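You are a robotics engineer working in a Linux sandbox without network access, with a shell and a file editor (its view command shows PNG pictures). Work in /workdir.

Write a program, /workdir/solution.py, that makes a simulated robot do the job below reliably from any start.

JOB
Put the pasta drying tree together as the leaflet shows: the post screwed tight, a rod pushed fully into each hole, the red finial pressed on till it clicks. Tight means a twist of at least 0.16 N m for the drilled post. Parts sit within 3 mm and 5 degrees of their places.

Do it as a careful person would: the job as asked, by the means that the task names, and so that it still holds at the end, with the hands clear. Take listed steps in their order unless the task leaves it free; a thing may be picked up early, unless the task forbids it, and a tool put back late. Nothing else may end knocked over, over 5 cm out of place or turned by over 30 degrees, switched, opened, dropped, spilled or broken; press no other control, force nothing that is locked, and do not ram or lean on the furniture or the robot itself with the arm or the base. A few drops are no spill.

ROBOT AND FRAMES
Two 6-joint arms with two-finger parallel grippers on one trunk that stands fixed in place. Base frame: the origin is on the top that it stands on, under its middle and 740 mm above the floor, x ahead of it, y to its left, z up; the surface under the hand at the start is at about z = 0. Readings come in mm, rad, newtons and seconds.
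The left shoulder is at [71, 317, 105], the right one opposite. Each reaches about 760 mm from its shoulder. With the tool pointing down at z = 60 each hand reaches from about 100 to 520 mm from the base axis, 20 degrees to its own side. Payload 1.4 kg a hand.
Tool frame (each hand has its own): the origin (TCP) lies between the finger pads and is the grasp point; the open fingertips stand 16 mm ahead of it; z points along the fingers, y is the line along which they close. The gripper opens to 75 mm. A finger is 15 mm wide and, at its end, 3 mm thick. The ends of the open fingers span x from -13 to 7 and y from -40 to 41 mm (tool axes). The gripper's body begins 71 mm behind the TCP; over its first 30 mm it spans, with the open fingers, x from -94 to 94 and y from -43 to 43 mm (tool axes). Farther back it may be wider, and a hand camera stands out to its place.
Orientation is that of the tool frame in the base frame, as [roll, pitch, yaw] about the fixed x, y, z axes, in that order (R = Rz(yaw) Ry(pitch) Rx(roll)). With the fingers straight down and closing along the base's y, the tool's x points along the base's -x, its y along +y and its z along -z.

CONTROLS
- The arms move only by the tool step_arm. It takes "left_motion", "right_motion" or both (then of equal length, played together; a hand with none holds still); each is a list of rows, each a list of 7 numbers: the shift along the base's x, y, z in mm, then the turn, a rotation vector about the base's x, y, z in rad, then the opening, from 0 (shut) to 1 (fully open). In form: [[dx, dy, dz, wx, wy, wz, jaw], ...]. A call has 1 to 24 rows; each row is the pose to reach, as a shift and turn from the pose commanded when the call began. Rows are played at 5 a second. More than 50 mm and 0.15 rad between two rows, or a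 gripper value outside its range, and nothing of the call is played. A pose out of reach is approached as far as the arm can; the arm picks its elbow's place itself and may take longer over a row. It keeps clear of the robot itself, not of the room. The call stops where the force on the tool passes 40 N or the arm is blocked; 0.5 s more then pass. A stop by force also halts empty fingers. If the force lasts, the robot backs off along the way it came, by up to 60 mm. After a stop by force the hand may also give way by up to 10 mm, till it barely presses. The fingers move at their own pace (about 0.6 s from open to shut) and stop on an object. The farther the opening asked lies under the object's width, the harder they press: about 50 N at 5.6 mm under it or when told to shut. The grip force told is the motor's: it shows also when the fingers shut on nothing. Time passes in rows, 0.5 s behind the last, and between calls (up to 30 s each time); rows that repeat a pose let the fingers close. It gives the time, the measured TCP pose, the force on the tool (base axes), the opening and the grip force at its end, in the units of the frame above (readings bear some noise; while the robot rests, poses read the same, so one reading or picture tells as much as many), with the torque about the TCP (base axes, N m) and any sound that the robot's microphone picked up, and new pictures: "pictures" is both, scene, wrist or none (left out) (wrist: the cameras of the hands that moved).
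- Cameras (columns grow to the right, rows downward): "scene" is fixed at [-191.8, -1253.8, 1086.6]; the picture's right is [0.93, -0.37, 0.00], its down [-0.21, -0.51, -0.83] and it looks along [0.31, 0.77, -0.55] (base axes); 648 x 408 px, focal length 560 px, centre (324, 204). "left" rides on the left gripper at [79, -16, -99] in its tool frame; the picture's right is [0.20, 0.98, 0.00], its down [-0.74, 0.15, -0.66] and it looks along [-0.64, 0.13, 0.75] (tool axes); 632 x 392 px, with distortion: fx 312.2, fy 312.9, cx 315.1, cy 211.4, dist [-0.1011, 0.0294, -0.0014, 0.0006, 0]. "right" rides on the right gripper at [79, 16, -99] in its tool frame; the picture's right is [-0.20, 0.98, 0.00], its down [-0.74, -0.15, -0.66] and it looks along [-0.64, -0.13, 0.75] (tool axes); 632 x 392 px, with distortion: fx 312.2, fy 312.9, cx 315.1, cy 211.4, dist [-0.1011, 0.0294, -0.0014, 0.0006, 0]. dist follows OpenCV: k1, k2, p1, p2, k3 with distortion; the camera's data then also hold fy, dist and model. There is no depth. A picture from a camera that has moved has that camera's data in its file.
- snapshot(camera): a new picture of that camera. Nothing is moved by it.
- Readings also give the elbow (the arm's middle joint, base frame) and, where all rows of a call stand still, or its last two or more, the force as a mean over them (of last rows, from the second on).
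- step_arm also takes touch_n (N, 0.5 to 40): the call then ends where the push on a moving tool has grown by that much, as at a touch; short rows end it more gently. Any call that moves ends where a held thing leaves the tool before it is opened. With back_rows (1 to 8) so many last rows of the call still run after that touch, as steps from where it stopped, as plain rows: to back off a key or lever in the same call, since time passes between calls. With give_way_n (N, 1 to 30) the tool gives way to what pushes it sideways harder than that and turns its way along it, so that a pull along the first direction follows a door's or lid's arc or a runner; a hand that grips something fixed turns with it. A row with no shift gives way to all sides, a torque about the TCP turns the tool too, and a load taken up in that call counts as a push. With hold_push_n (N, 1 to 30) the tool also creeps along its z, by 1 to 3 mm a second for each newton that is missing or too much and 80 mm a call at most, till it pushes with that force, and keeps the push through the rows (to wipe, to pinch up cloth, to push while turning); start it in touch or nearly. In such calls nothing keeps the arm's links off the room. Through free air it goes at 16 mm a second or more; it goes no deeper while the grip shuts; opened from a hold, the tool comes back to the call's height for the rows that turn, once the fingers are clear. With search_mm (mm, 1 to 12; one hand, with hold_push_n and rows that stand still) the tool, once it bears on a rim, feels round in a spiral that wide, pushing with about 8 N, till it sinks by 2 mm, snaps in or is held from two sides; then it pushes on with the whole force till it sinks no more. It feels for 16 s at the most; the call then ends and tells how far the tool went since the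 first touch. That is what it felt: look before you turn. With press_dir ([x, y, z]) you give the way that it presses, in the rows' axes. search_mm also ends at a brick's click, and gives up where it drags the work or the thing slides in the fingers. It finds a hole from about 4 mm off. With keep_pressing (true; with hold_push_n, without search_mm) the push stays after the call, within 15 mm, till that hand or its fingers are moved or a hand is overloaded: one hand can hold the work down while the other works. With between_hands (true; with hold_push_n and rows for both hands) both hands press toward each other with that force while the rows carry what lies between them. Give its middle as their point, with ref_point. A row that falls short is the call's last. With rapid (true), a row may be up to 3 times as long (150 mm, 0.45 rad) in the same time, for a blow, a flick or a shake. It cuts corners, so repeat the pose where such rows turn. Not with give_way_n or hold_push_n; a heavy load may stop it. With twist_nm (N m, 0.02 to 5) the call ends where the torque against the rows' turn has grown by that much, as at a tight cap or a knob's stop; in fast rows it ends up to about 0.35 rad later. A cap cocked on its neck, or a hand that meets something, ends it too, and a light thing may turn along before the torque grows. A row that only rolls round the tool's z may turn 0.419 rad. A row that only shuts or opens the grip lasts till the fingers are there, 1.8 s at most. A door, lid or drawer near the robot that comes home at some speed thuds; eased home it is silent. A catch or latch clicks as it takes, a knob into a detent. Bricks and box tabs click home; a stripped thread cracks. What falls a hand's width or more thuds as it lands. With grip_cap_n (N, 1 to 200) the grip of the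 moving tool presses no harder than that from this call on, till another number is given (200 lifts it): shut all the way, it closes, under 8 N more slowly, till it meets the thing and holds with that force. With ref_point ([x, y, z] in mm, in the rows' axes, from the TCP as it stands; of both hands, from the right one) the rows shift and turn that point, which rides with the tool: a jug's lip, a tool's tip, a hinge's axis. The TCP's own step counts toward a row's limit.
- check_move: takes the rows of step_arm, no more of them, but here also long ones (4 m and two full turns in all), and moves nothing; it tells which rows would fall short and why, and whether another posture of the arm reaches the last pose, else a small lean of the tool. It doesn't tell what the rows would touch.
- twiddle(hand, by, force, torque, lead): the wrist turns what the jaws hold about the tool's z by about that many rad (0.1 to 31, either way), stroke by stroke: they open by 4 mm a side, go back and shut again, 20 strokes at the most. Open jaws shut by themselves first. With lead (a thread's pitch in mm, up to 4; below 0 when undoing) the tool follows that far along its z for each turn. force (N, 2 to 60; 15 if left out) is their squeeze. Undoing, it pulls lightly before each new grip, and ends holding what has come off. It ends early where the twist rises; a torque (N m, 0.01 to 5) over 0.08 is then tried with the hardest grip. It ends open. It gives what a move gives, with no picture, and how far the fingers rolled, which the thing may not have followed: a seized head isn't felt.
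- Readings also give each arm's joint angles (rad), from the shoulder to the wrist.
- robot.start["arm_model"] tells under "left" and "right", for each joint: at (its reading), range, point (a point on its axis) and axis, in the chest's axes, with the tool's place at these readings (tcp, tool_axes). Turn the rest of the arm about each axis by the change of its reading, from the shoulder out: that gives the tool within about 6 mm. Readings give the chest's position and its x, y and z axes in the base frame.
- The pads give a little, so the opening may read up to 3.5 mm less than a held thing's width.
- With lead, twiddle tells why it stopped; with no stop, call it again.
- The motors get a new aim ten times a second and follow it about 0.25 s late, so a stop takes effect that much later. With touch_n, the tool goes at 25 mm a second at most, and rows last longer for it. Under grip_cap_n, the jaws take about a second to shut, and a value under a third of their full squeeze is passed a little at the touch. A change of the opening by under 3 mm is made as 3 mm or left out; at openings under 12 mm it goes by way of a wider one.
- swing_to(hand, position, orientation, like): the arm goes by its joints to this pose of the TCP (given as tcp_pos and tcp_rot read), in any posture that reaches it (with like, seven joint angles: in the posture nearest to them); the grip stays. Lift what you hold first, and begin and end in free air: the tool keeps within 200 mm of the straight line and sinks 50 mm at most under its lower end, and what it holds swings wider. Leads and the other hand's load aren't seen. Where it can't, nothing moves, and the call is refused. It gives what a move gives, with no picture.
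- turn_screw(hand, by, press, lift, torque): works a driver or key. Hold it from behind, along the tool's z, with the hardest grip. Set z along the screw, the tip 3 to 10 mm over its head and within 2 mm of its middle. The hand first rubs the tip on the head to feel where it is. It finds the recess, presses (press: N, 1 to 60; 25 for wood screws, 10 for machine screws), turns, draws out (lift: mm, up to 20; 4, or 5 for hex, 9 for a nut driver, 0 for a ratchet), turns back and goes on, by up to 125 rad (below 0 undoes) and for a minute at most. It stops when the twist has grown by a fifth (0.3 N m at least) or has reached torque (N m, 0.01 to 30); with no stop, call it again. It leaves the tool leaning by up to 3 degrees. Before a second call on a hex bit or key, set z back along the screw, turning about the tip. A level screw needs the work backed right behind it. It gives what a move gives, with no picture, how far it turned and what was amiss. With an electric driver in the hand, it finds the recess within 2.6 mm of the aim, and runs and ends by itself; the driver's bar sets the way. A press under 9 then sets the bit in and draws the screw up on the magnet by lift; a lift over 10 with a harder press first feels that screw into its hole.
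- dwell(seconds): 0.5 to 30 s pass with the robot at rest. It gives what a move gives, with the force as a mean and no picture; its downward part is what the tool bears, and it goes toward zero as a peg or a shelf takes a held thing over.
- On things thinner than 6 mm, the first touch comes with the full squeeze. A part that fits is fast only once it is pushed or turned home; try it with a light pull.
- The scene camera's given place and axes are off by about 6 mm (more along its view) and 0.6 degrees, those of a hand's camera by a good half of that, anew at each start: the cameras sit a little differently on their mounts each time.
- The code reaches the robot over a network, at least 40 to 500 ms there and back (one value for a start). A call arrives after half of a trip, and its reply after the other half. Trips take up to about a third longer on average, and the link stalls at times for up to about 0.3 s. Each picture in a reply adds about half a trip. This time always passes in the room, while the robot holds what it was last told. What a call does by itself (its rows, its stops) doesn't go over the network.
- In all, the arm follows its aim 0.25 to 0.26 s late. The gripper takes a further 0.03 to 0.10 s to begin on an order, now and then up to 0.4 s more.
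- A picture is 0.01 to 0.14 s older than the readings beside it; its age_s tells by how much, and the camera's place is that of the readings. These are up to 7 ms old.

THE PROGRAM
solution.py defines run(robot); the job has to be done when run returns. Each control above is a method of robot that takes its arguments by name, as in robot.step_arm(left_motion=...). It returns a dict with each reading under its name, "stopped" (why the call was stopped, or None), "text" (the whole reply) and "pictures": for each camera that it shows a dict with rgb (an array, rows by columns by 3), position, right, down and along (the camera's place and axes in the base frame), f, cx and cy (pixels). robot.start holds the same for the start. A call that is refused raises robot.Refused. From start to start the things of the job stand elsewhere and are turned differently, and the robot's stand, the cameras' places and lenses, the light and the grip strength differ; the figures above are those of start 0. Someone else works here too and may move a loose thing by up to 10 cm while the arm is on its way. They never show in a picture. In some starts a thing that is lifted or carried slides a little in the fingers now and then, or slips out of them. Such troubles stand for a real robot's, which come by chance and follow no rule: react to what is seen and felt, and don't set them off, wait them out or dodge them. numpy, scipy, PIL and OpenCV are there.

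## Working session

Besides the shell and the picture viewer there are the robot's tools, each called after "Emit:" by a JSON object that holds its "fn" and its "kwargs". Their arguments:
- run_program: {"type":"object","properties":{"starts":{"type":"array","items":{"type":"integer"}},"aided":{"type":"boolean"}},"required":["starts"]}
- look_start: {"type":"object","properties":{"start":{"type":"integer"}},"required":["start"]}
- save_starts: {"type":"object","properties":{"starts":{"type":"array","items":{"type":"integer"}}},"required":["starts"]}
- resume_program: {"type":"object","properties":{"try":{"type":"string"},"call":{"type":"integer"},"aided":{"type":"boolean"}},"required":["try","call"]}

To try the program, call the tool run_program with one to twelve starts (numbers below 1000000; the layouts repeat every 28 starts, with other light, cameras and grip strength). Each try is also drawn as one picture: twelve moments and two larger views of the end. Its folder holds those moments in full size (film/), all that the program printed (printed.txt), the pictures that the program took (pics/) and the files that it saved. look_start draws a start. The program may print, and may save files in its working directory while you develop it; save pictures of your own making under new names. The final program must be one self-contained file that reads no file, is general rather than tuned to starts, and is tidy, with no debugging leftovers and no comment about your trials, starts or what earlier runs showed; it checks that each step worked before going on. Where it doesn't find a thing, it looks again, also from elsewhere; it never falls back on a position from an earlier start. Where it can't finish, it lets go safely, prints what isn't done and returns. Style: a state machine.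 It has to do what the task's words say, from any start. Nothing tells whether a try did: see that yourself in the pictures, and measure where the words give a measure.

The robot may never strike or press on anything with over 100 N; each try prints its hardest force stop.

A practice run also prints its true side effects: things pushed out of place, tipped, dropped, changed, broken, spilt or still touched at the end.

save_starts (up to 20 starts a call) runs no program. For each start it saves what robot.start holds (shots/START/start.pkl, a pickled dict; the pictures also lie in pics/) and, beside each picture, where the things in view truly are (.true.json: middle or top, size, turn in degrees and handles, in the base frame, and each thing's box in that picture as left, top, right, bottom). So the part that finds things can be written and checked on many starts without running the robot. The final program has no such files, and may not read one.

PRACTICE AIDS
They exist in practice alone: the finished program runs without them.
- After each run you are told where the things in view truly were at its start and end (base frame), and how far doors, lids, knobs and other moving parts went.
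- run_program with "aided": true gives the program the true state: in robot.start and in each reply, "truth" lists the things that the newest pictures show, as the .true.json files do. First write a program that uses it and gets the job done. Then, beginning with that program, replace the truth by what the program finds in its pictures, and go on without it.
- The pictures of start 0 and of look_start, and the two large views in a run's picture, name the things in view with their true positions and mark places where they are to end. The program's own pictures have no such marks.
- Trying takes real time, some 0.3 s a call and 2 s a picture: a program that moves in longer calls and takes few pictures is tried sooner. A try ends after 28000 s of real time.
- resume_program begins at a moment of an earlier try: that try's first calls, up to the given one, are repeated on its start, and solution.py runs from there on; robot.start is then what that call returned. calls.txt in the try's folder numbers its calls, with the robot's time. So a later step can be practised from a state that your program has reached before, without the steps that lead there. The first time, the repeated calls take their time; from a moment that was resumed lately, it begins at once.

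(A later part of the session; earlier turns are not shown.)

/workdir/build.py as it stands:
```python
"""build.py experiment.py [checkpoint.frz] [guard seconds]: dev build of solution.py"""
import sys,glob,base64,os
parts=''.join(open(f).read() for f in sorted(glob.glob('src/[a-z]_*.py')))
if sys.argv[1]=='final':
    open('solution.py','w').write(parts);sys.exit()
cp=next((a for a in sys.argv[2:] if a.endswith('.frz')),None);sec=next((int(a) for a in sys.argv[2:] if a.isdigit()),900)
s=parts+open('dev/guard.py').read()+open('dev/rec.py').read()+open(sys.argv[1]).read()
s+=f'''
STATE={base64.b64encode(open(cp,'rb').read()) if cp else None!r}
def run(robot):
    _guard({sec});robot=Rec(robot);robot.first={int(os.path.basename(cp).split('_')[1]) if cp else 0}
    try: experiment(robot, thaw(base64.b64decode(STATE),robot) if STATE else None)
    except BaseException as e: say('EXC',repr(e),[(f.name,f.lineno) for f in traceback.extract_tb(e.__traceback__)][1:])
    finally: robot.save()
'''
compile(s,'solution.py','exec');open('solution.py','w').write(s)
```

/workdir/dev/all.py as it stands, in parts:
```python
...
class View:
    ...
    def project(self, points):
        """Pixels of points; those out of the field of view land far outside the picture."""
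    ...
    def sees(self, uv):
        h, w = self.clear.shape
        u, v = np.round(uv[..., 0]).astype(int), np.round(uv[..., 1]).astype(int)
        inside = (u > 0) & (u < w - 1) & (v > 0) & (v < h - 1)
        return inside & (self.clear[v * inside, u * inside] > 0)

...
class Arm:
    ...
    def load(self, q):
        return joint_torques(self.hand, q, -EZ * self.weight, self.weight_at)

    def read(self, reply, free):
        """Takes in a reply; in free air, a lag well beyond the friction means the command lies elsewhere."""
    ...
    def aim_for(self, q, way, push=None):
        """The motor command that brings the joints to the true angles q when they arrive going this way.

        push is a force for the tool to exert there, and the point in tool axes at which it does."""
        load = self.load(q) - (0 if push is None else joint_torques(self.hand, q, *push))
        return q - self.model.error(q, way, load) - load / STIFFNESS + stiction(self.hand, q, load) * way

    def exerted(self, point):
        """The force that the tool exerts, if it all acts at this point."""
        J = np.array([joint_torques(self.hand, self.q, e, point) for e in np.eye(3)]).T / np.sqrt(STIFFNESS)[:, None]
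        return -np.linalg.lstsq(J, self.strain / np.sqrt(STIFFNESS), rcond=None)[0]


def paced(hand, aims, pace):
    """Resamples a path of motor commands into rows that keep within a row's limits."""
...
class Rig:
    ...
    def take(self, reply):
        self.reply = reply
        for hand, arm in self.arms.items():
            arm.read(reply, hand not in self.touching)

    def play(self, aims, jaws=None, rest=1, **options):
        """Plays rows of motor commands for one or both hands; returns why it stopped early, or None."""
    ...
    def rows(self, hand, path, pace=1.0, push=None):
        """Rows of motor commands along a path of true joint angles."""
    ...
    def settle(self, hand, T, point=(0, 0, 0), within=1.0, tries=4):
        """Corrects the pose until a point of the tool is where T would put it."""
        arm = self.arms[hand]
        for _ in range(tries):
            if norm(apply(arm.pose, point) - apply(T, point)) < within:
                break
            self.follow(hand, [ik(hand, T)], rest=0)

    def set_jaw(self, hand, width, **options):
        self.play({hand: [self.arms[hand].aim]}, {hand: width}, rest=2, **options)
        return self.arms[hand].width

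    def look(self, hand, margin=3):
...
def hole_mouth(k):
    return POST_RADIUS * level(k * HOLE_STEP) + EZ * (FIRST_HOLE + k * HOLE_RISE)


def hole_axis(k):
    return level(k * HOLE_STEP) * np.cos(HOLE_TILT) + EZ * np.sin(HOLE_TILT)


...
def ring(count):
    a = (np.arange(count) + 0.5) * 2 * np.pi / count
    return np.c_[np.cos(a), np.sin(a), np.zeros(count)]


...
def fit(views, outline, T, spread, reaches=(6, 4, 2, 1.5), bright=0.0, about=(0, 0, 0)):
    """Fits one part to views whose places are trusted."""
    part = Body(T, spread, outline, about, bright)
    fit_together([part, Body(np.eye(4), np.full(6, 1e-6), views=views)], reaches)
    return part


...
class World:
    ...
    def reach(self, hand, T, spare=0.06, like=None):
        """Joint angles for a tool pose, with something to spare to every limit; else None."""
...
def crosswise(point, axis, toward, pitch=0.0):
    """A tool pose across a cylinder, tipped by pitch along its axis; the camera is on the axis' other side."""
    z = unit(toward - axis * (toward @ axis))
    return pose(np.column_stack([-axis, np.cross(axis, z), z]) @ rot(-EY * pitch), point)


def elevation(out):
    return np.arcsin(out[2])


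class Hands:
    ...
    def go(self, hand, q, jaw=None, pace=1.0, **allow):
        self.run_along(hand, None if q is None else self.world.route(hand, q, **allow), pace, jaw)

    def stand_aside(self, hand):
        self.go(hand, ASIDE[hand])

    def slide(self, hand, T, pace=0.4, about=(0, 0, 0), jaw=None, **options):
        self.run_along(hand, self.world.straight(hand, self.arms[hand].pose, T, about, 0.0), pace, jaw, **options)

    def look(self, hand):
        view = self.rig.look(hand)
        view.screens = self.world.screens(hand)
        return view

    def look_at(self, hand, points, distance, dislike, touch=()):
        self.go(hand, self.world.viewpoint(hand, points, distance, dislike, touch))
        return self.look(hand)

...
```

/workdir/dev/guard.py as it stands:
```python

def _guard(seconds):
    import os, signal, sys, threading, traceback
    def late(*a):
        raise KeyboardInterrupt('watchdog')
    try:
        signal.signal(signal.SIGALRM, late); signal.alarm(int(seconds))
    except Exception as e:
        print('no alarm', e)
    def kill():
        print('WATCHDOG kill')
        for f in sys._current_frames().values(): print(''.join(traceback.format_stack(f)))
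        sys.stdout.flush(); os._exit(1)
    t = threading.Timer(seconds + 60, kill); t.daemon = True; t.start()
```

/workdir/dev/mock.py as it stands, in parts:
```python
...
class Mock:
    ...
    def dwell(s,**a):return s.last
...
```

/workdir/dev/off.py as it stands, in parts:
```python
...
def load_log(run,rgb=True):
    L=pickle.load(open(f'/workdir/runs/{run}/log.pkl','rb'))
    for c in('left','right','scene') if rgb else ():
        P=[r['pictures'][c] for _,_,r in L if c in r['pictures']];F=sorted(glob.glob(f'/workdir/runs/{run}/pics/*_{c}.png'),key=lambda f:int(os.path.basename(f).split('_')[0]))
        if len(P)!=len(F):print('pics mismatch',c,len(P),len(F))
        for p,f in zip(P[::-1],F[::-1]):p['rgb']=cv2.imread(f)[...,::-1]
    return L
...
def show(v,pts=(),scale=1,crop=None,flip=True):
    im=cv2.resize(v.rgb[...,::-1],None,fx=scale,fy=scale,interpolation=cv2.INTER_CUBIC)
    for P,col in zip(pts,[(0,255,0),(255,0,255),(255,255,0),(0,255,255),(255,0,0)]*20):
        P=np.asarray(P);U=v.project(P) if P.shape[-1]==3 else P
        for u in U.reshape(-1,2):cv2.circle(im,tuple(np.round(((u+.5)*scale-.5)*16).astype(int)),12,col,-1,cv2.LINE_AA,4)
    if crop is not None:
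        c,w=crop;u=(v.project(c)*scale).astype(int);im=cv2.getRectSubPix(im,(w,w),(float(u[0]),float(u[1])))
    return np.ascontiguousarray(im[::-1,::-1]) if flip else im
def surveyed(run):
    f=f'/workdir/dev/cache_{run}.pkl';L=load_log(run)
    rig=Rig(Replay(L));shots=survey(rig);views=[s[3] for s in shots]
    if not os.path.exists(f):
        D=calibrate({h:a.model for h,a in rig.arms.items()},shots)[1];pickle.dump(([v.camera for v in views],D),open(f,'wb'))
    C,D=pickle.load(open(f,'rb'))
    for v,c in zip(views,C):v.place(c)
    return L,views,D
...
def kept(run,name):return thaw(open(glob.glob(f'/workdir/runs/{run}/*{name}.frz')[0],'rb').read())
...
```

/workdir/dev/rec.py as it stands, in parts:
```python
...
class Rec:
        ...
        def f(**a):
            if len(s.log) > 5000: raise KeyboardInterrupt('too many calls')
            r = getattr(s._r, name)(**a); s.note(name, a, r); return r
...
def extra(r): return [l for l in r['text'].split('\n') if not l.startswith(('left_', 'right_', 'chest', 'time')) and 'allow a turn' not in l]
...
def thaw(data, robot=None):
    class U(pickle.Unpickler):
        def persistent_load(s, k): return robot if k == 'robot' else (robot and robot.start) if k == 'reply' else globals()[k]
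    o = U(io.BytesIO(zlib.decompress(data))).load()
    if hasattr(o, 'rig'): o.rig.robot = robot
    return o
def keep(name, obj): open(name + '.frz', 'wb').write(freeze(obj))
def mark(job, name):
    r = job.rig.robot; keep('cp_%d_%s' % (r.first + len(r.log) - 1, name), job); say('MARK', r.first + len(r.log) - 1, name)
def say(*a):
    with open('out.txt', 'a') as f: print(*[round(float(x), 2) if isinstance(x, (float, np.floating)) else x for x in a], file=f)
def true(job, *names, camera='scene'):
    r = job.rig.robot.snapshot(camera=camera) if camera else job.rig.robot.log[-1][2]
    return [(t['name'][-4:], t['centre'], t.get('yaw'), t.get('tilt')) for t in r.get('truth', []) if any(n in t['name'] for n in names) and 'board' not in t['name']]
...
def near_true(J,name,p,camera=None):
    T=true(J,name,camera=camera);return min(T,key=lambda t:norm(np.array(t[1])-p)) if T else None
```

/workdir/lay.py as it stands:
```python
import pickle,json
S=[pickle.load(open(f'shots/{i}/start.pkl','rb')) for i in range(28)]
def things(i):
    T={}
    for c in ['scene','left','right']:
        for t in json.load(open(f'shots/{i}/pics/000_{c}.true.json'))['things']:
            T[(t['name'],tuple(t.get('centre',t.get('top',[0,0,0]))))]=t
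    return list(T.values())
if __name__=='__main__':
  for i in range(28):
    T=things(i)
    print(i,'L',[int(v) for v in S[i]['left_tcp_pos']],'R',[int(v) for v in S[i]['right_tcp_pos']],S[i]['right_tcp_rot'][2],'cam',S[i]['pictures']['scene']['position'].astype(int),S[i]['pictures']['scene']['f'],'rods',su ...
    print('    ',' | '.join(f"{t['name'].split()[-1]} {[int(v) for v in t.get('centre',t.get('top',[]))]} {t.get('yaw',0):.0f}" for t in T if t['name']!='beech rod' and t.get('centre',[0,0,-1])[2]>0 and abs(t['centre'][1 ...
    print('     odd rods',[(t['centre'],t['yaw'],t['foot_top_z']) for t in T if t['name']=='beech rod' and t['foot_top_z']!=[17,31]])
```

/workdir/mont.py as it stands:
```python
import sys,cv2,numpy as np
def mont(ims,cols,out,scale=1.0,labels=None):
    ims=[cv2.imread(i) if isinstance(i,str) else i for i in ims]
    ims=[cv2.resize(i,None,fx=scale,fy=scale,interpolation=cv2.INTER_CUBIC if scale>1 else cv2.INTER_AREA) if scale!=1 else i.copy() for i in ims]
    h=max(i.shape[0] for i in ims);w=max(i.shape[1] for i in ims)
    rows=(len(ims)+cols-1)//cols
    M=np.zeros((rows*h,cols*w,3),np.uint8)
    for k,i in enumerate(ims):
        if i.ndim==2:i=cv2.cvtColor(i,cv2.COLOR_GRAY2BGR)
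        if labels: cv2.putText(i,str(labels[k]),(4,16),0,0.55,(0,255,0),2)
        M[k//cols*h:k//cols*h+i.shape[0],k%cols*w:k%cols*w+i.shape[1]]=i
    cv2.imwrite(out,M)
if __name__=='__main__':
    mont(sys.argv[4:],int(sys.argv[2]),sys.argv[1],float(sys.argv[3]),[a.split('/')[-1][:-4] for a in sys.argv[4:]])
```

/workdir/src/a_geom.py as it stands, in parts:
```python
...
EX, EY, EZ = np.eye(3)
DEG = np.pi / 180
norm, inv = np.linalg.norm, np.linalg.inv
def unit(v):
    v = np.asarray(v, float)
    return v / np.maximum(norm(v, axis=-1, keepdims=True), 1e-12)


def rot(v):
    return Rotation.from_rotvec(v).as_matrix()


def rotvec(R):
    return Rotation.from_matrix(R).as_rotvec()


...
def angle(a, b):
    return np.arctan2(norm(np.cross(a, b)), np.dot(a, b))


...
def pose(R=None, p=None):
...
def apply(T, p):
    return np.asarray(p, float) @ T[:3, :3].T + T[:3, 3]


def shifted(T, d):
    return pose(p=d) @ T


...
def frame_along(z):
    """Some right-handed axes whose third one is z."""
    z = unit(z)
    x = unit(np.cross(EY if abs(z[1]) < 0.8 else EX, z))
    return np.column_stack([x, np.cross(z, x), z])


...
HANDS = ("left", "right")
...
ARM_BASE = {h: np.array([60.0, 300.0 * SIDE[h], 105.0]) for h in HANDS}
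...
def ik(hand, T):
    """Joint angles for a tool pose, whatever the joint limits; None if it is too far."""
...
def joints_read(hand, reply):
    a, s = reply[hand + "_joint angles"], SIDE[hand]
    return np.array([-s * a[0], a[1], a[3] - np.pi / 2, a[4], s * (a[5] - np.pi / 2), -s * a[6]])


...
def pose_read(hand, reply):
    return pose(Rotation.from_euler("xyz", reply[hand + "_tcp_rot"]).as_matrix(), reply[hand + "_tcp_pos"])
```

```bash
cd /workdir
cat > dev/e8.py <<'E'
def experiment(robot, J):
    rig,W,A=J.rig,J.world,J.arms;h='left';o='right';a=A[h];b=A[o];k=6
    axis=J.post[:3,:3]@hole_axis(k)
    rig.play({h:paced(h,np.array([a.aim,ik(h,shifted(a.command,axis*15))]),.1)});say(true(J,'post'),near_true(J,'rod',a.pose[:3,3]))
    c=apply(J.post,EZ*216);H=crosswise(c,W.up,c-ARM_BASE[o],-0.1)
    J.go(o,W.reach(o,H@pose(p=-EZ*70)),jaw=75);v=J.look(o);f=fit([v],post_outline,J.post,[4,4,2,.005,.005,.04],(8,4,2));say(f.T[:3,3]-J.post[:3,3],f.share)
    c=apply(f.T,EZ*216);H=crosswise(c,W.up,c-ARM_BASE[o],-0.1);J.slide(o,H);rig.settle(o,H);rig.touching.add(o);say(rig.set_jaw(o,0))
    mark(J,'held');qa,qb=a.q.copy(),b.q.copy();Ta,Tb=a.pose.copy(),b.pose.copy();tip=apply(J.grip,-EZ*85)
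    for F in (0,3,5,7,9,11,13,15,18,21,10,0):
        R={h:rig.rows(h,[qa],.3,(-axis*F,tip)),o:rig.rows(o,[qb],.3,(axis*F,[0,0,0]))};n=max(map(len,R.values()))
        why=rig.play({x:np.linspace(A[x].aim,R[x][-1],n+1)[1:] for x in R},rest=2)
        say(F,why,'a',(a.pose-Ta)[:3,3],rotvec(a.pose[:3,:3]@Ta[:3,:3].T)*1000,'b',(b.pose-Tb)[:3,3],'in',(apply(b.pose,[0,0,0])-Tb[:3,3]-apply(a.pose,tip)+apply(Ta,tip))@axis,a.exerted(tip),b.exerted([0,0,0]),extra(rig.reply)[1:],true(J,'post',camera=o),near_true(J,'rod',a.pose[:3,3],'scene'))
    rig.set_jaw(h,40);rig.set_jaw(o,75);say(true(J,'post'),near_true(J,'rod',a.pose[:3,3]));mark(J,'pushed')
E
python3 build.py dev/e8.py runs/016_start3/cp_413_in.frz 300
```

```text
(no output)
```

Emit:
{"fn": "resume_program", "kwargs": {"try": "016_start3", "call": 413, "aided": true}}

```text
start 3: the program ran to its end; ended at 711 s after 49 calls; force stops 0; side effects: none; picture: runs/017_start3/film.png
truly, at the start (base frame, mm): pasta tree foot middle [363.0, 230.0, 20.0], turned 2.0 degrees; beech rod middle [311.0, 414.0, 24.0], turned 0.0 degrees; beech rod middle [451.0, 445.0, 14.0], turned 92.0 degrees; beech rod middle [311.0, 504.0, 24.0], turned 0.0 degrees; beech rod middle [311.0, 549.0, 24.0], turned 0.0 degrees; beech rod middle [311.0, 594.0, 24.0], turned 0.0 degrees; beech rod middle [323.0, -93.0, 24.0], turned 2.0 degrees; beech rod middle [324.0, -138.0, 24.0], turned 2.0 degrees; beech rod middle [326.0, -183.0, 24.0], turned 2.0 degrees; beech rod middle [327.0, -228.0, 24.0], turned 2.0 degrees; drilled post middle [364.0, -25.0, 35.0], turned -88.0 degrees; red finial middle [578.0, 444.0, 18.0], turned -135.0 degrees; right rod board middle [364.0, -121.0, 18.0], turned -88.0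 degrees; yellow t-shirt middle [598.0, 199.0, 32.0], its own corners (two of the hem, then the upper outer ends) [[519.0, 195.0, 1.0], [591.0, 203.0, 1.0], [647.0, 101.0, 1.0], [543.0, 276.0, 1.0]], the middle of its top edge [682.0, 177.0, 5.0], 21% lying open; left rod board middle [351.0, 514.0, 12.0], turned -90.0 degrees; pasta tree leaflet middle [665.0, -150.0, 133.0], turned -96.0 degrees
truly, at the end (base frame, mm): pasta tree foot middle [295.0, 245.0, 20.0], turned -90.0 degrees; beech rod middle [312.0, 413.0, 24.0], turned 0.0 degrees; beech rod middle [450.0, 444.0, 14.0], turned 92.0 degrees; beech rod middle [318.0, 338.0, 256.0], turned -104.0 degrees; beech rod middle [311.0, 548.0, 24.0], turned 0.0 degrees; beech rod middle [311.0, 593.0, 24.0], turned 0.0 degrees; beech rod middle [323.0, -100.0, 24.0], turned 2.0 degrees; beech rod middle [324.0, -145.0, 24.0], turned 2.0 degrees; beech rod middle [326.0, -190.0, 24.0], turned 2.0 degrees; beech rod middle [327.0, -235.0, 24.0], turned 2.0 degrees; drilled post middle [295.0, 245.0, 168.0], turned -75.0 degrees; red finial middle [578.0, 444.0, 18.0], turned -135.0 degrees; left rod board middle [351.0, 513.0, 12.0], turned -90.0 degrees; yellow t-shirt middle [598.0, 199.0, 32.0], its own corners (two of the hem, then the upper outer ends) [[519.0, 195.0, 1.0], [591.0, 203.0, 1.0], [647.0, 101.0, 1.0], [543.0, 276.0, 1.0]], the middle of its top edge [682.0, 177.0, 5.0], 21% lying open; right rod board middle [364.0, -128.0, 18.0], turned -88.0 degrees
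```

```bash
cd /workdir && ./o
```

```text
== runs/017_start3
[(post [295 240 169] -76 2)] ( rod [318 335 262] -103 79)
[-2.1 0.2 2.5] 0.8
41
MARK 423 held
0 None a [-0.1 0.7 0.2] [-0.9 -0.1 1.9] b [ 0.2 -0.1 -0.3] in -0.8 [ 0.7 -0.6 -0 ] [ 0.2 0.4 -0.1] [] [(post [295 241 169] -76 2)] ( rod [318 336 261] -103 78)
3 None a [ 0.3 -0.4 -0.2] [-0.6 -0.3 -1.6] b [-0.2 0.6 -0.6] in 0.7 [-0.6 -2.2 -0.6] [0.7 1.6 0.4] [] [(post [295 241 169] -76 2)] ( rod [318 336 261] -103 78)
5 None a [-0.2 0.2 -0.4] [-3 1.7 -2.6] b [-0.3 0.6 -0.4] in 0.37 [-1.8 -3.9 -0.6] [1.2 3 0.7] [] [(post [295 241 169] -76 2)] ( rod [317 336 261] -103 79)
7 None a [ 0.1 -0 -0.2] [-1.5 1.1 1.1] b [1 0 0.3] in 0.4 [-1.9 -5 -0.8] [1.3 4.3 1 ] [] [(post [295 241 169] -76 2)] ( rod [318 336 261] -103 79)
9 None a [-0.6 0.7 -0.7] [ 0.6 3 -0.3] b [ 0.4 0.5 -0.2] in 0.16 [-1.2 -8.6 -1.4] [1.6 5.8 1.3] [] [(post [295 241 169] -76 2)] ( rod [317 336 261] -103 79)
11 None a [-0.6 0.2 -0.5] [-2.7 2.1 2.3] b [ 0.7 0.3 -0.5] in 0.48 [ 2.3 -11.3 -1.4] [1.7 7 1.7] [] [(post [295 241 169] -76 2)] ( rod [317 336 261] -103 79)
13 None a [ 0.5 0.4 -1.5] [-6.4 5.4 -0.1] b [ 1 0.1 -0.9] in -0.03 [ -1.6 -13.1 -1.7] [2.2 9 2.3] [] [(post [295 240 169] -76 2)] ( rod [318 336 261] -103 79)
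15 None a [-0.3 -0.1 0.1] [-1.8 -0.3 0.8] b [ 1.2 0.1 -0.6] in 0.42 [ -3.4 -13.7 -2.3] [ 2.9 11.4 2.9] [] [(post [295 240 169] -76 2)] ( rod [318 335 261] -103 79)
18 stopped in row 6 (right hand): the arm was blocked; the commanded pose is now the measured one a [ 0.9 -5.6 -1.2] [-15.6 0.1 -29.8] b [-1.3 0.8 0.2] in 5.82 [ 0 -0 -0.] [-0 -0 -0.] [stopped in row 6 (right hand): the arm was blocked; the commanded pose is now the measured one] [(post [295 240 169] -76 2)] ( rod [319 331 260] -104 79)
21 None a [-1.1 -5.1 0.2] [ 13.3 10.7 -20.6] b [ 0.3 0.5 -1.2] in 5.54 [-10 -10.6 -1.8] [ 4 13.2 3.4] [] [(post [294 241 169] -75 2)] ( rod [317 331 261] -104 78)
10 None a [-0.4 -5.1 -1 ] [ 0.4 5.3 -28.2] b [-0.4 0.9 -0.3] in 5.88 [-2.2 -5.2 -1.2] [2 6.8 1.7] [] [(post [294 241 169] -76 2)] ( rod [317 331 261] -104 79)
0 None a [-1.6 -4.6 -0.6] [ -3 0.9 -27.2] b [-1.5 1.1 0.4] in 5.64 [2.1 0.1 0.3] [-0 0 -0.] [] [(post [294 241 169] -75 2)] ( rod [316 331 261] -104 79)
[(post [295 245 168] -75 0)] ( rod [318 338 256] -104 79)
MARK 462 pushed
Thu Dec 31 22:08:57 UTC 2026
```

```bash
cd /workdir && cat > dev/t10.py <<'E'
exec(open('dev/off.py').read())
J=kept('017_start3','held');L=load_log('017_start3',False)
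C={h:J.arms[h].command for h in HANDS}
for i,(n,A,r) in enumerate(L):
    if i<=10 or n!='step_arm':continue
    for h in HANDS:
        if h+'_motion' in A:
            m=np.array(A[h+'_motion'][-1]);C[h]=pose(rot(m[3:6])@C[h][:3,:3],C[h][:3,3]+m[:3]);P=pose_read(h,r)
            print(i,h,len(A[h+'_motion']),(C[h]-P)[:3,3],norm((C[h]-P)[:3,3]).round(),rotvec(C[h][:3,:3]@P[:3,:3].T)*100,((ik(h,C[h])-joints_read(h,r))*1000).round(),r[h+'_force'],r['time'])
            if r['stopped']:C[h]=P
print(J.arms['left'].q,J.arms['right'].q)
V,P=kept('013_start3','views');ims=[]
for v in V:
    k=max(range(9),key=lambda k:unit(v.eye-apply(P,hole_mouth(k)))@(P[:3,:3]@hole_axis(k)));m=apply(P,hole_mouth(k));print(k,angle(v.eye-m,P[:3,:3]@hole_axis(k))/DEG,norm(v.eye-m))
    im=show(v,[],6,(m,300));ims.append((255*(im/255.)**.5).astype(np.uint8))
mont(ims,3,'v/a.png')
E
python3 dev/t10.py | sed 's/\. / /g; s/  */ /g'
```

```text
11 left 3 [ 1.1 -2.1 -5.2] 6.0 [-0.5 1.4 -1.1] [-5 4 6 10 -6 6.] [-0.6, -0.9, 1.5] 680.1
11 right 3 [ 2.4 2.6 -3.2] 5.0 [-0.1 0.8 0 ] [ -4 15 -11 -1 4 7.] [-2.0, -2.8, -0.1] 680.1
14 left 5 [ -0.4 -11.6 -7.9] 14.0 [-1 2.2 -6.2] [-12 -2 12 21 -50 7.] [1.9, 2.0, 2.5] 682.3
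14 right 5 [ 0.2 5.4 10.1] 11.0 [ 4.5 -0.8 0.6] [ 0 13 -16 -42 3 10.] [-2.4, -6.2, -1.2] 682.3
17 left 5 [ -2.4 -20.9 -5.4] 22.0 [ -0.9 1.5 -10.9] [-21 -9 6 28 -88 9.] [2.4, 5.4, 0.8] 684.4
17 right 5 [-3 4.1 22.8] 23.0 [ 8.2 -1.6 1.4] [ 3 -3 -9 -72 8 15.] [0.1, -1.6, 1.7] 684.4
20 left 5 [ -2.8 -25 -7.5] 26.0 [ -1.4 2.1 -13.1] [ -25 -11 9 34 -105 9.] [1.5, 6.3, 2.1] 686.5
20 right 5 [-7.3 3.9 35.7] 37.0 [11.5 -3 2.3] [ 9 -12 -12 -94 14 15.] [0.5, -1.4, -1.1] 686.5
23 left 5 [ -4.9 -36.5 -9.9] 38.0 [ -2.5 2.5 -19.6] [ -32 -12 15 36 -164 4.] [4.4, 3.8, 2.8] 688.6
23 right 5 [-9.1 5.3 43.4] 45.0 [14.2 -3.4 2.6] [ 14 -13 -17 -116 11 20.] [0.8, -2.9, -0.7] 688.6
26 left 3 [ -4.8 -38.6 -10.5] 40.0 [ -3.2 2.9 -20.6] [ -41 -10 15 33 -165 -5.] [1.1, 11.1, 4.4] 690.3
26 right 3 [-12.4 7.3 50.1] 52.0 [15.5 -4.1 4.1] [ 16 -12 -30 -119 24 19.] [0.0, -7.4, -4.3] 690.3
29 left 6 [-10.2 -53.1 -10.5] 55.0 [ -3.3 2.9 -29.1] [ -48 -12 14 46 -244 5.] [3.0, 8.6, 3.1] 692.6
29 right 6 [-14.8 8.6 60.4] 63.0 [18.7 -5.3 5.2] [ 18 -11 -41 -144 32 21.] [-1.8, -9.7, -4.7] 692.6
32 left 5 [-12.5 -58.7 -12.6] 61.0 [ -4 4.2 -32.3] [ -55 -15 12 67 -268 9.] [5.2, 9.5, 2.2] 694.8
32 right 5 [-17.3 9.3 72.2] 75.0 [22.7 -6.9 6.4] [ 20 -10 -45 -181 41 24.] [-1.8, -11.8, -4.4] 694.8
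35 left 6 [-19.4 -72.7 -15.6] 77.0 [ -4.4 5.1 -40.7] [ -58 -19 13 97 -349 26.] [2.7, 0.8, -1.0] 697.6
35 right 6 [-21 11.1 83.8] 87.0 [26.9 -9.1 7.9] [ 23 -6 -50 -227 55 19.] [0.2, -1.6, -0.1] 697.6
38 left 13 [-16.8 -61.5 -11.2] 65.0 [ -6.3 3.8 -34.7] [ -40 -20 16 53 -309 -18.] [5.7, 14.4, 2.8] 701.3
38 right 13 [-13.1 10.6 76.7] 79.0 [24.4 -8.3 5.8] [ 14 3 -59 -201 44 17.] [-6.8, -21.4, -6.8] 701.3
41 left 9 [ -3.5 -25.7 -10.3] 28.0 [ -3.5 2.7 -14.3] [ -21 -9 17 21 -123 -14.] [3.2, 5.7, 4.3] 704.2
41 right 9 [-9.1 5.8 51.2] 52.0 [15.7 -3.7 2.7] [ 13 -13 -33 -116 14 23.] [-0.3, -8.5, -4.8] 704.2
44 left 8 [ 1.2 5.3 -0.4] 5.0 [-0 -0.6 3.1] [ -3 1 9 -22 35 -7.] [2.2, -2.1, 0.7] 706.9
44 right 8 [-0.8 -2.8 9 ] 9.0 [ 2.3 0.4 -0.4] [ 0 -16 4 -9 -2 12.] [0.9, 4.3, -0.6] 706.9
47 left 3 [ 1.5 4.7 -0.5] 5.0 [-0.1 -0.7 2.9] [-10 1 9 -22 40 -9.] [1.1, -0.6, 0.8] 708.8
48 right 3 [ 0.1 -3 8.5] 9.0 [ 2.3 0.4 -0.2] [ -2 -16 4 -9 -1 12.] [0.9, 4.1, 1.4] 710.2
[ 0.5 -1.2 1.2 0.1 -0.9 1.8] [ 1.2 0.3 0.1 -0.3 -0 0 ]
7 27.86548947777029 185.35277200527472
0 28.790974006440653 194.97489150091496
0 17.877794799735835 149.32038642968558
6 46.64097149694518 129.6962116064826
7 13.27734848728368 123.14649734967084
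7 15.913584537653508 164.0324236841958
```

View /workdir/v/a.png

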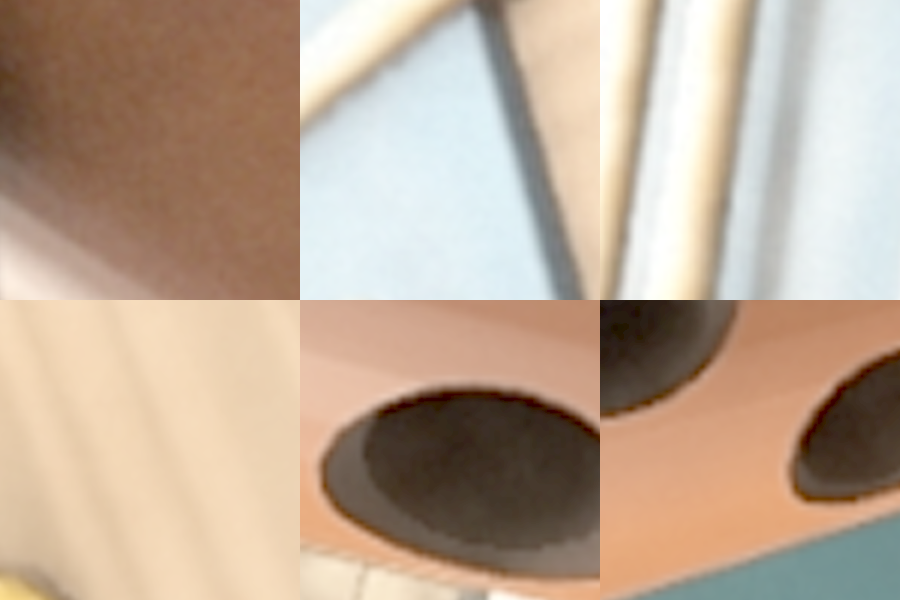

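```bash
cd /workdir && cat > dev/t10.py <<'E'
exec(open('dev/off.py').read())
V,P=kept('013_start3','views');P0=thaw(open('dev/cp_351_a.frz','rb').read()).post;ims=[];lab=[]
for v in V:
    f=fit([v],post_outline,P0,[3,3,3,.01,.01,.05],(8,4,2,1),about=EZ*200);P=f.T
    ks=sorted(range(9),key=lambda k:-unit(v.eye-apply(P,hole_mouth(k)))@(P[:3,:3]@hole_axis(k)))
    for k in ks[:2]:
        m=apply(P,hole_mouth(k));ax=P[:3,:3]@hole_axis(k)
        rings=[m-ax*d+6.5*ring(20)@frame_along(ax).T for d in (0,10,20)]
        v2=copy.copy(v);v2.rgb=(255*(v.rgb/255.)**.45).astype(np.uint8)
        ims.append(show(v2,rings,6,(m,290),flip=False));lab.append('%d %d'%(k,angle(v.eye-m,ax)/DEG))
mont(ims,4,'v/a.png',labels=lab)
E
python3 dev/t10.py | sed 's/\. / /g; s/  */ /g'
```

```text
(no output)
```

View /workdir/v/a.png

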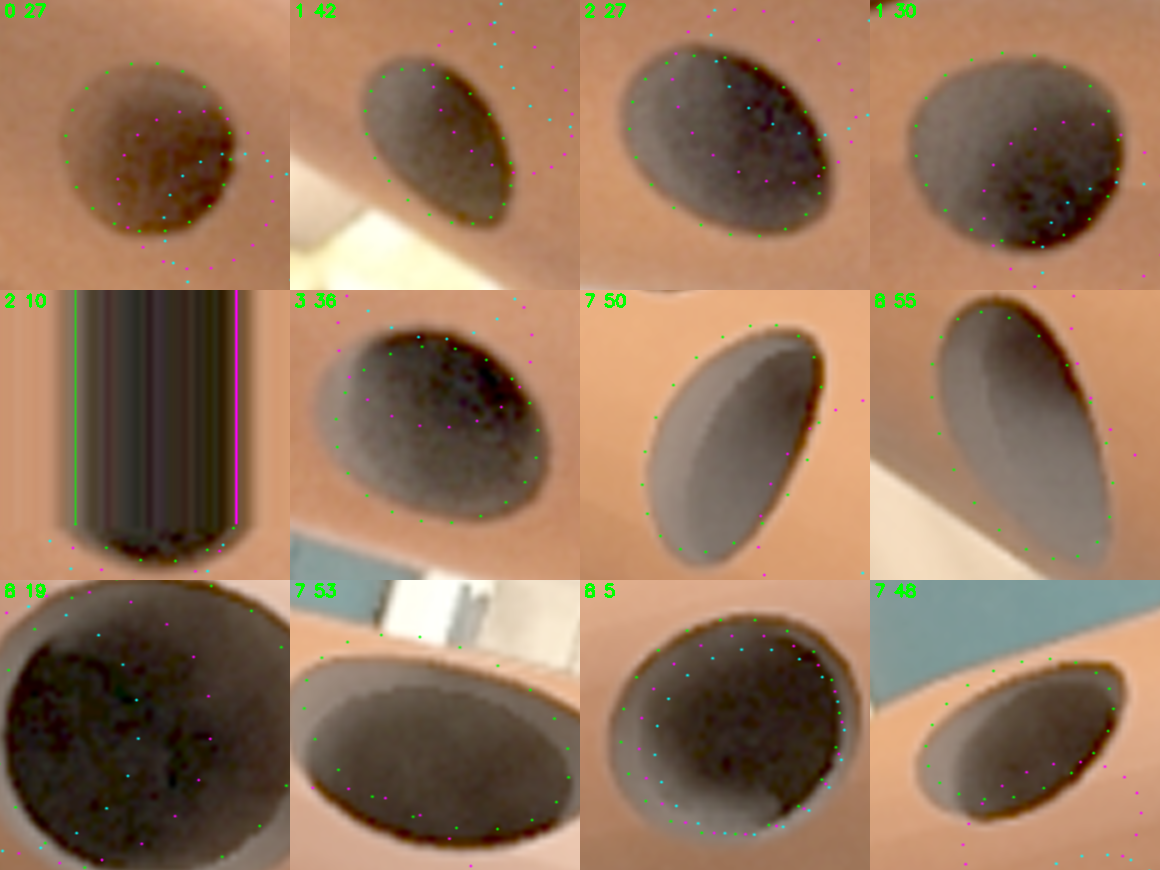

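```bash
cd /workdir
cat > dev/e8.py <<'E'
def experiment(robot, J):
    rig,W,A=J.rig,J.world,J.arms;h='left';o='right';a=A[h];b=A[o];k=6
    axis=J.post[:3,:3]@hole_axis(k)
    def tr():
        p=true(J,'post',camera=o);r=near_true(J,'rod',a.pose[:3,3]);return p,r
    rig.set_jaw(o,75);rig.set_jaw(h,30);rig.robot.dwell(seconds=3);say('released',tr());rig.touching.clear();rig.take(rig.reply)
    c=b.pose[:3,3]+axis*7*[1,1,0];H=crosswise(c,W.up,-axis*-1,0.3);J.slide(o,H);rig.settle(o,H);rig.touching.add(o);say(rig.set_jaw(o,0),b.q)
    J.slide(h,shifted(a.pose,-EZ*4));rig.touching.add(h);say(rig.set_jaw(h,0),tr())
    mark(J,'held');qa,qb=a.q.copy(),b.q.copy();Ta,Tb=a.pose.copy(),b.pose.copy();tip=apply(J.grip,-EZ*85)
    for F,G,d in ((0,0,0),(8,8,0),(12,12,0),(14,14,2),(16,16,5),(17,17,10),(17,18,15),(17,20,20),(17,22,20),(17,24,20),(17,26,20),(8,8,20),(0,0,20)):
        R={h:a.aim_for(qa,np.zeros(6),(-axis*F,tip)),o:b.aim_for(ik(o,shifted(Tb,axis*d)),np.zeros(6),(axis*G,[0,0,0]))}
        why=rig.play({x:np.linspace(A[x].aim,R[x],7)[1:] for x in R},rest=3)
        say(F,G,d,'a',(a.pose-Ta)[:3,3],rotvec(a.pose[:3,:3]@Ta[:3,:3].T)*1000,'b',(b.pose-Tb)[:3,3],'in',(apply(b.pose,[0,0,0])-Tb[:3,3]-apply(a.pose,tip)+apply(Ta,tip))@axis,a.exerted(tip),b.exerted([0,0,0]),[norm((A[x].command-pose_read(x,rig.reply))[:3,3]).round() for x in HANDS],extra(rig.reply)[1:],tr())
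    rig.set_jaw(h,40);rig.set_jaw(o,75);say(tr());mark(J,'pushed')
E
python3 build.py dev/e8.py runs/017_start3/cp_423_held.frz 300
```

```text
(no output)
```

Emit:
{"fn": "resume_program", "kwargs": {"try": "017_start3", "call": 423, "aided": true}}

```text
start 3: the program ran to its end; ended at 733 s after 40 calls; force stops 0; side effects: none; picture: runs/018_start3/film.png
truly, at the start (base frame, mm): pasta tree foot middle [363.0, 230.0, 20.0], turned 2.0 degrees; beech rod middle [311.0, 414.0, 24.0], turned 0.0 degrees; beech rod middle [451.0, 445.0, 14.0], turned 92.0 degrees; beech rod middle [311.0, 504.0, 24.0], turned 0.0 degrees; beech rod middle [311.0, 549.0, 24.0], turned 0.0 degrees; beech rod middle [311.0, 594.0, 24.0], turned 0.0 degrees; beech rod middle [323.0, -93.0, 24.0], turned 2.0 degrees; beech rod middle [324.0, -138.0, 24.0], turned 2.0 degrees; beech rod middle [326.0, -183.0, 24.0], turned 2.0 degrees; beech rod middle [327.0, -228.0, 24.0], turned 2.0 degrees; drilled post middle [364.0, -25.0, 35.0], turned -88.0 degrees; red finial middle [578.0, 444.0, 18.0], turned -135.0 degrees; right rod board middle [364.0, -121.0, 18.0], turned -88.0 degrees; yellow t-shirt middle [598.0, 199.0, 32.0], its own corners (two of the hem, then the upper outer ends) [[519.0, 195.0, 1.0], [591.0, 203.0, 1.0], [647.0, 101.0, 1.0], [543.0, 276.0, 1.0]], the middle of its top edge [682.0, 177.0, 5.0], 21% lying open; left rod board middle [351.0, 514.0, 12.0], turned -90.0 degrees; pasta tree leaflet middle [665.0, -150.0, 133.0], turned -96.0 degrees
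truly, at the end (base frame, mm): pasta tree foot middle [295.0, 245.0, 20.0], turned -90.0 degrees; beech rod middle [312.0, 413.0, 24.0], turned 0.0 degrees; beech rod middle [450.0, 444.0, 14.0], turned 92.0 degrees; beech rod middle [311.0, 339.0, 258.0], turned -99.0 degrees; beech rod middle [311.0, 548.0, 24.0], turned 0.0 degrees; beech rod middle [311.0, 593.0, 24.0], turned 0.0 degrees; beech rod middle [323.0, -100.0, 24.0], turned 2.0 degrees; beech rod middle [324.0, -145.0, 24.0], turned 2.0 degrees; beech rod middle [326.0, -190.0, 24.0], turned 2.0 degrees; beech rod middle [327.0, -235.0, 24.0], turned 2.0 degrees; drilled post middle [295.0, 245.0, 168.0], turned -75.0 degrees; red finial middle [578.0, 444.0, 18.0], turned -135.0 degrees; left rod board middle [351.0, 513.0, 12.0], turned -90.0 degrees; yellow t-shirt middle [598.0, 199.0, 32.0], its own corners (two of the hem, then the upper outer ends) [[519.0, 195.0, 1.0], [591.0, 203.0, 1.0], [647.0, 101.0, 1.0], [543.0, 276.0, 1.0]], the middle of its top edge [682.0, 177.0, 5.0], 21% lying open
```

```bash
cd /workdir && ./o
```

```text
== runs/018_start3
released ([(post [296 245 168] -76 0)] ( rod [318 344 252] -103 79))
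41.4 [ 1.1 0.4 0.3 -1.1 0.2 0.1]
10.8 ([(post [296 245 168] -76 0)] ( rod [319 343 259] -103 80))
MARK 434 held
0 0 0 a [-0.5 -0.1 -0.2] [ 0.8 -0.1 -4.7] b [-0.4 0.3 0.1] in 0.45 [ 0.3 -0 0 ] [-0 -0 -0.] [(1) (0)] [] ([(post [296 245 168] -75 0)] ( rod [318 343 259] -103 80))
8 8 0 a [-0.1 -0.3 -1 ] [-5.3 4.7 -3.6] b [-0.3 0.3 -0.5] in 0.61 [-1.2 -6.5 -0.7] [0.6 1.9 0.4] [(30) (9)] [] ([(post [296 245 168] -75 0)] ( rod [318 343 258] -103 80))
12 12 0 a [-0.5 -0.1 -1.4] [-9.9 7.7 -0 ] b [-0.4 0.3 -0.5] in 0.57 [ -1.8 -10.2 -1.1] [1.4 4.9 1 ] [(44) (14)] [] ([(post [296 245 168] -75 0)] ( rod [318 343 258] -103 80))
14 14 2 a [-1.1 -0.5 -0.1] [-8.1 2.6 -0.8] b [-0.3 0.3 -0.7] in 0.89 [ -0.9 -12.6 -1.6] [2.8 9.6 1.9] [(51) (17)] [] ([(post [296 245 168] -75 0)] ( rod [318 343 258] -103 80))
16 16 5 a [-0.8 -0.1 -0.3] [-6.5 5 1.4] b [-0.1 0.5 -1.2] in 0.59 [ -3 -13.5 -1.9] [ 5.2 16.6 2.9] [(59) (21)] [] ([(post [296 245 168] -75 0)] ( rod [318 343 258] -103 80))
17 17 10 a [-0.7 2.2 0.6] [-1 2.7 10.9] b [1.3 4.4 0.2] in 2.5 [ -1.9 -15.7 -2.3] [ 6 19.2 3.1] [(65) (22)] [] ([(post [297 248 169] -75 1)] ( rod [319 345 259] -102 80))
17 18 15 a [-0.7 4.5 0.7] [-3.6 2.7 23.4] b [2.3 8.6 1.3] in 4.69 [ -1.8 -16.2 -2.3] [ 6.8 21.6 3.4] [(67) (24)] [] ([(post [298 251 170] -75 2)] ( rod [319 348 259] -102 80))
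17 20 20 a [-0.3 9 -0.2] [-19.5 9.2 46.2] b [ 4.2 13.3 1.9] in 5.51 [ -2.3 -16.8 -2.4] [ 7.1 23 3.6] [(71) (26)] [] ([(post [299 254 171] -75 3)] ( rod [319 352 258] -100 79))
17 22 20 a [-0.4 9.3 -0.1] [-23.5 10.6 48.5] b [ 4.5 13.9 2.4] in 5.98 [ -2.4 -16.8 -2.5] [ 6.9 22.9 3.8] [(71) (27)] [] ([(post [299 254 172] -75 3)] ( rod [319 353 258] -100 79))
17 24 20 a [-0.4 9.4 -0.2] [-25.6 11.3 48.5] b [ 4.8 14.3 3.2] in 6.48 [ -2.2 -16.9 -2.6] [ 7 23.4 4 ] [(71) (29)] [] ([(post [299 254 172] -75 4)] ( rod [319 353 258] -100 78))
17 26 20 a [-0.3 9.8 -0.4] [-26.5 12.4 51.9] b [ 5.1 15.3 2.6] in 7.02 [ -3 -16.5 -2.5] [ 6.6 22.7 4.2] [(72) (31)] [] ([(post [299 255 172] -75 4)] ( rod [319 354 258] -100 78))
8 8 20 a [ 0.1 10 -0.8] [-39.2 15.8 48.6] b [ 5.4 15.6 3.1] in 7.18 [-0.4 -9.2 -1 ] [2 6.7 1.3] [(39) (10)] [] ([(post [299 255 172] -75 4)] ( rod [319 354 258] -100 78))
0 0 20 a [ 0.5 9.6 -1.2] [-41.6 15.6 50.2] b [ 4.8 15.8 3.5] in 7.57 [-2.2 -0.1 -0.4] [0.3 0.8 0.2] [(8) (3)] [] ([(post [299 255 172] -75 4)] ( rod [319 354 258] -100 78))
([(post [295 245 168] -75 0)] ( rod [311 339 258] -99 79))
MARK 463 pushed
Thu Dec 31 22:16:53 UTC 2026
```

```bash
cd /workdir
cat > dev/t10.py <<'E'
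exec(open('dev/off.py').read())
C=[]
for run in ('007_start3','007_start8','007_start17'):
    L,views,D=surveyed(run);P0=dict(pickle.load(open(f'dev/found_{run}.pkl','rb')))['drilled post']
    for v in views:
        for k in range(9):
            m=apply(P0,hole_mouth(k));ax=P0[:3,:3]@hole_axis(k)
            if v.sees(v.project(m)) and 12*DEG<angle(v.eye-m,ax)<45*DEG:C.append((norm(v.eye-m),v,P0,k))
C.sort(key=lambda c:c[0]);ims=[];lab=[]
for d,v,P,k in C[:15]:
    P=fit([v],post_outline,P,[3,3,3,.01,.01,.05],(3,2,1),about=EZ*200).T
    m=apply(P,hole_mouth(k));ax=P[:3,:3]@hole_axis(k)
    rings=[m-ax*d+6.3*ring(12)@frame_along(ax).T for d in (0,9.5,19)]
    v2=copy.copy(v);v2.rgb=np.clip(300*(v.rgb/255.)**.5,0,255).astype(np.uint8)
    ims.append(show(v2,rings,8,(m,240),flip=False));lab.append('%d %d %d'%(k,angle(v.eye-m,ax)/DEG,d))
mont(ims,5,'v/a.png',labels=lab)
E
python3 dev/t10.py | sed 's/\. / /g; s/  */ /g'; python3 -c "
import json;T=json.load(open('/workdir/shots/3/pics/000_scene.true.json'))
T=T if isinstance(T,list) else T.get('things',T)
for t in T:
    if any(k in t['name'] for k in('post','finial','foot')) or t is T[1]:print(t)"
```

```text
{'name': 'pasta tree foot', 'centre': [363.0, 230.0, 20.0], 'size': [170.0, 170.0, 40.0], 'yaw': 2.0, 'tilt': 0, 'foot_top_z': [0.0, 40.0], 'box': [253, 200, 321, 253]}
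{'name': 'beech rod', 'centre': [311.0, 414.0, 24.0], 'size': [170.0, 12.0, 12.0], 'yaw': 0.0, 'tilt': 8, 'foot_top_z': [17.0, 31.0], 'box': [223, 258, 282, 297]}
{'name': 'drilled post', 'centre': [364.0, -25.0, 35.0], 'size': [42.0, 42.0, 287.0], 'yaw': -88.0, 'tilt': 90, 'foot_top_z': [13.0, 57.0], 'box': [349, 159, 396, 194]}
{'name': 'red finial', 'centre': [578.0, 444.0, 18.0], 'size': [36.0, 36.0, 35.0], 'yaw': -135.0, 'tilt': 180, 'foot_top_z': [0.0, 35.0], 'box': [154, 227, 170, 243]}
```

View /workdir/v/a.png

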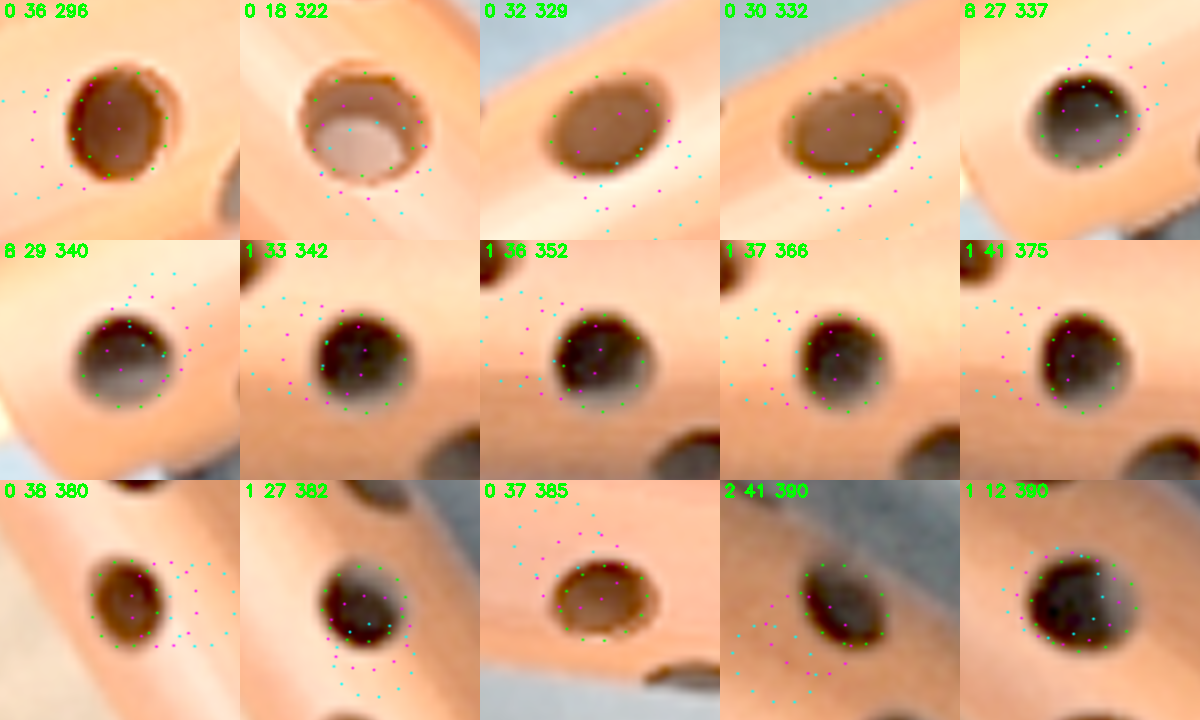

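```bash
cd /workdir && cat > dev/e9.py <<'E'
def experiment(robot, J):
    rig,W,A=J.rig,J.world,J.arms;h='right';V=[];P=J.post
    J.stand_aside('left')
    for k in (0,8):
        m=apply(P,hole_mouth(k));ax=P[:3,:3]@hole_axis(k);s=unit(np.cross(P[:3,2],ax));u=np.cross(ax,s);say(ax)
        for d in (s*.25,-s*.25,u*.25,-u*.25,0*u)[:5 if k==0 else 3]:
            want=unit(ax+d)
            try:V.append((k,J.look_at(h,np.array([m-P[:3,2]*25,m+P[:3,2]*25]),165,lambda o:6*angle(o,want))))
            except Trouble as e:say(e)
    keep('views',(V,P))
    c=np.array([650,-150,135.]);L=[]
    for dy in (-70,70):
        try:L.append(J.look_at(h,np.array([c+[0,dy,-40],c+[0,dy,-30]]),210,lambda o:4*angle(o,unit([-1,0.1,.3]))))
        except Trouble as e:say(e)
E
python3 build.py dev/e9.py runs/008_start3/cp_54_surveyed.frz 300; sed -i 's/C.append((norm(v.eye-m),v,P0,k))/C.append((norm(v.eye-m),v,P0,k));k==0 and 321<norm(v.eye-m)<323 and print(run)/' dev/t10.py; python3 dev/t10.py
```

```text
007_start8
```

```bash
cd /workdir && python3 -c "
from lay import *
print([t for t in (things(8).values() if isinstance(things(8),dict) else things(8)) if 'leaflet' in str(t)][:1])"; python3 build.py dev/e9.py runs/008_start8/cp_54_surveyed.frz 300
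```

```text
[{'name': 'pasta tree leaflet', 'centre': [633.0, -411.0, 133.0], 'size': [420.0, 193.0, 265.0], 'yaw': -90.0, 'tilt': 0, 'foot_top_z': [0.0, 265.0], 'box': [35, 231, 441, 429]}]
```

```bash
cd /workdir && sed -i 's/\[650,-150,135.\]/[626,-411,135.]/' dev/e9.py && python3 build.py dev/e9.py runs/008_start8/cp_54_surveyed.frz 300
```

```text
(no output)
```

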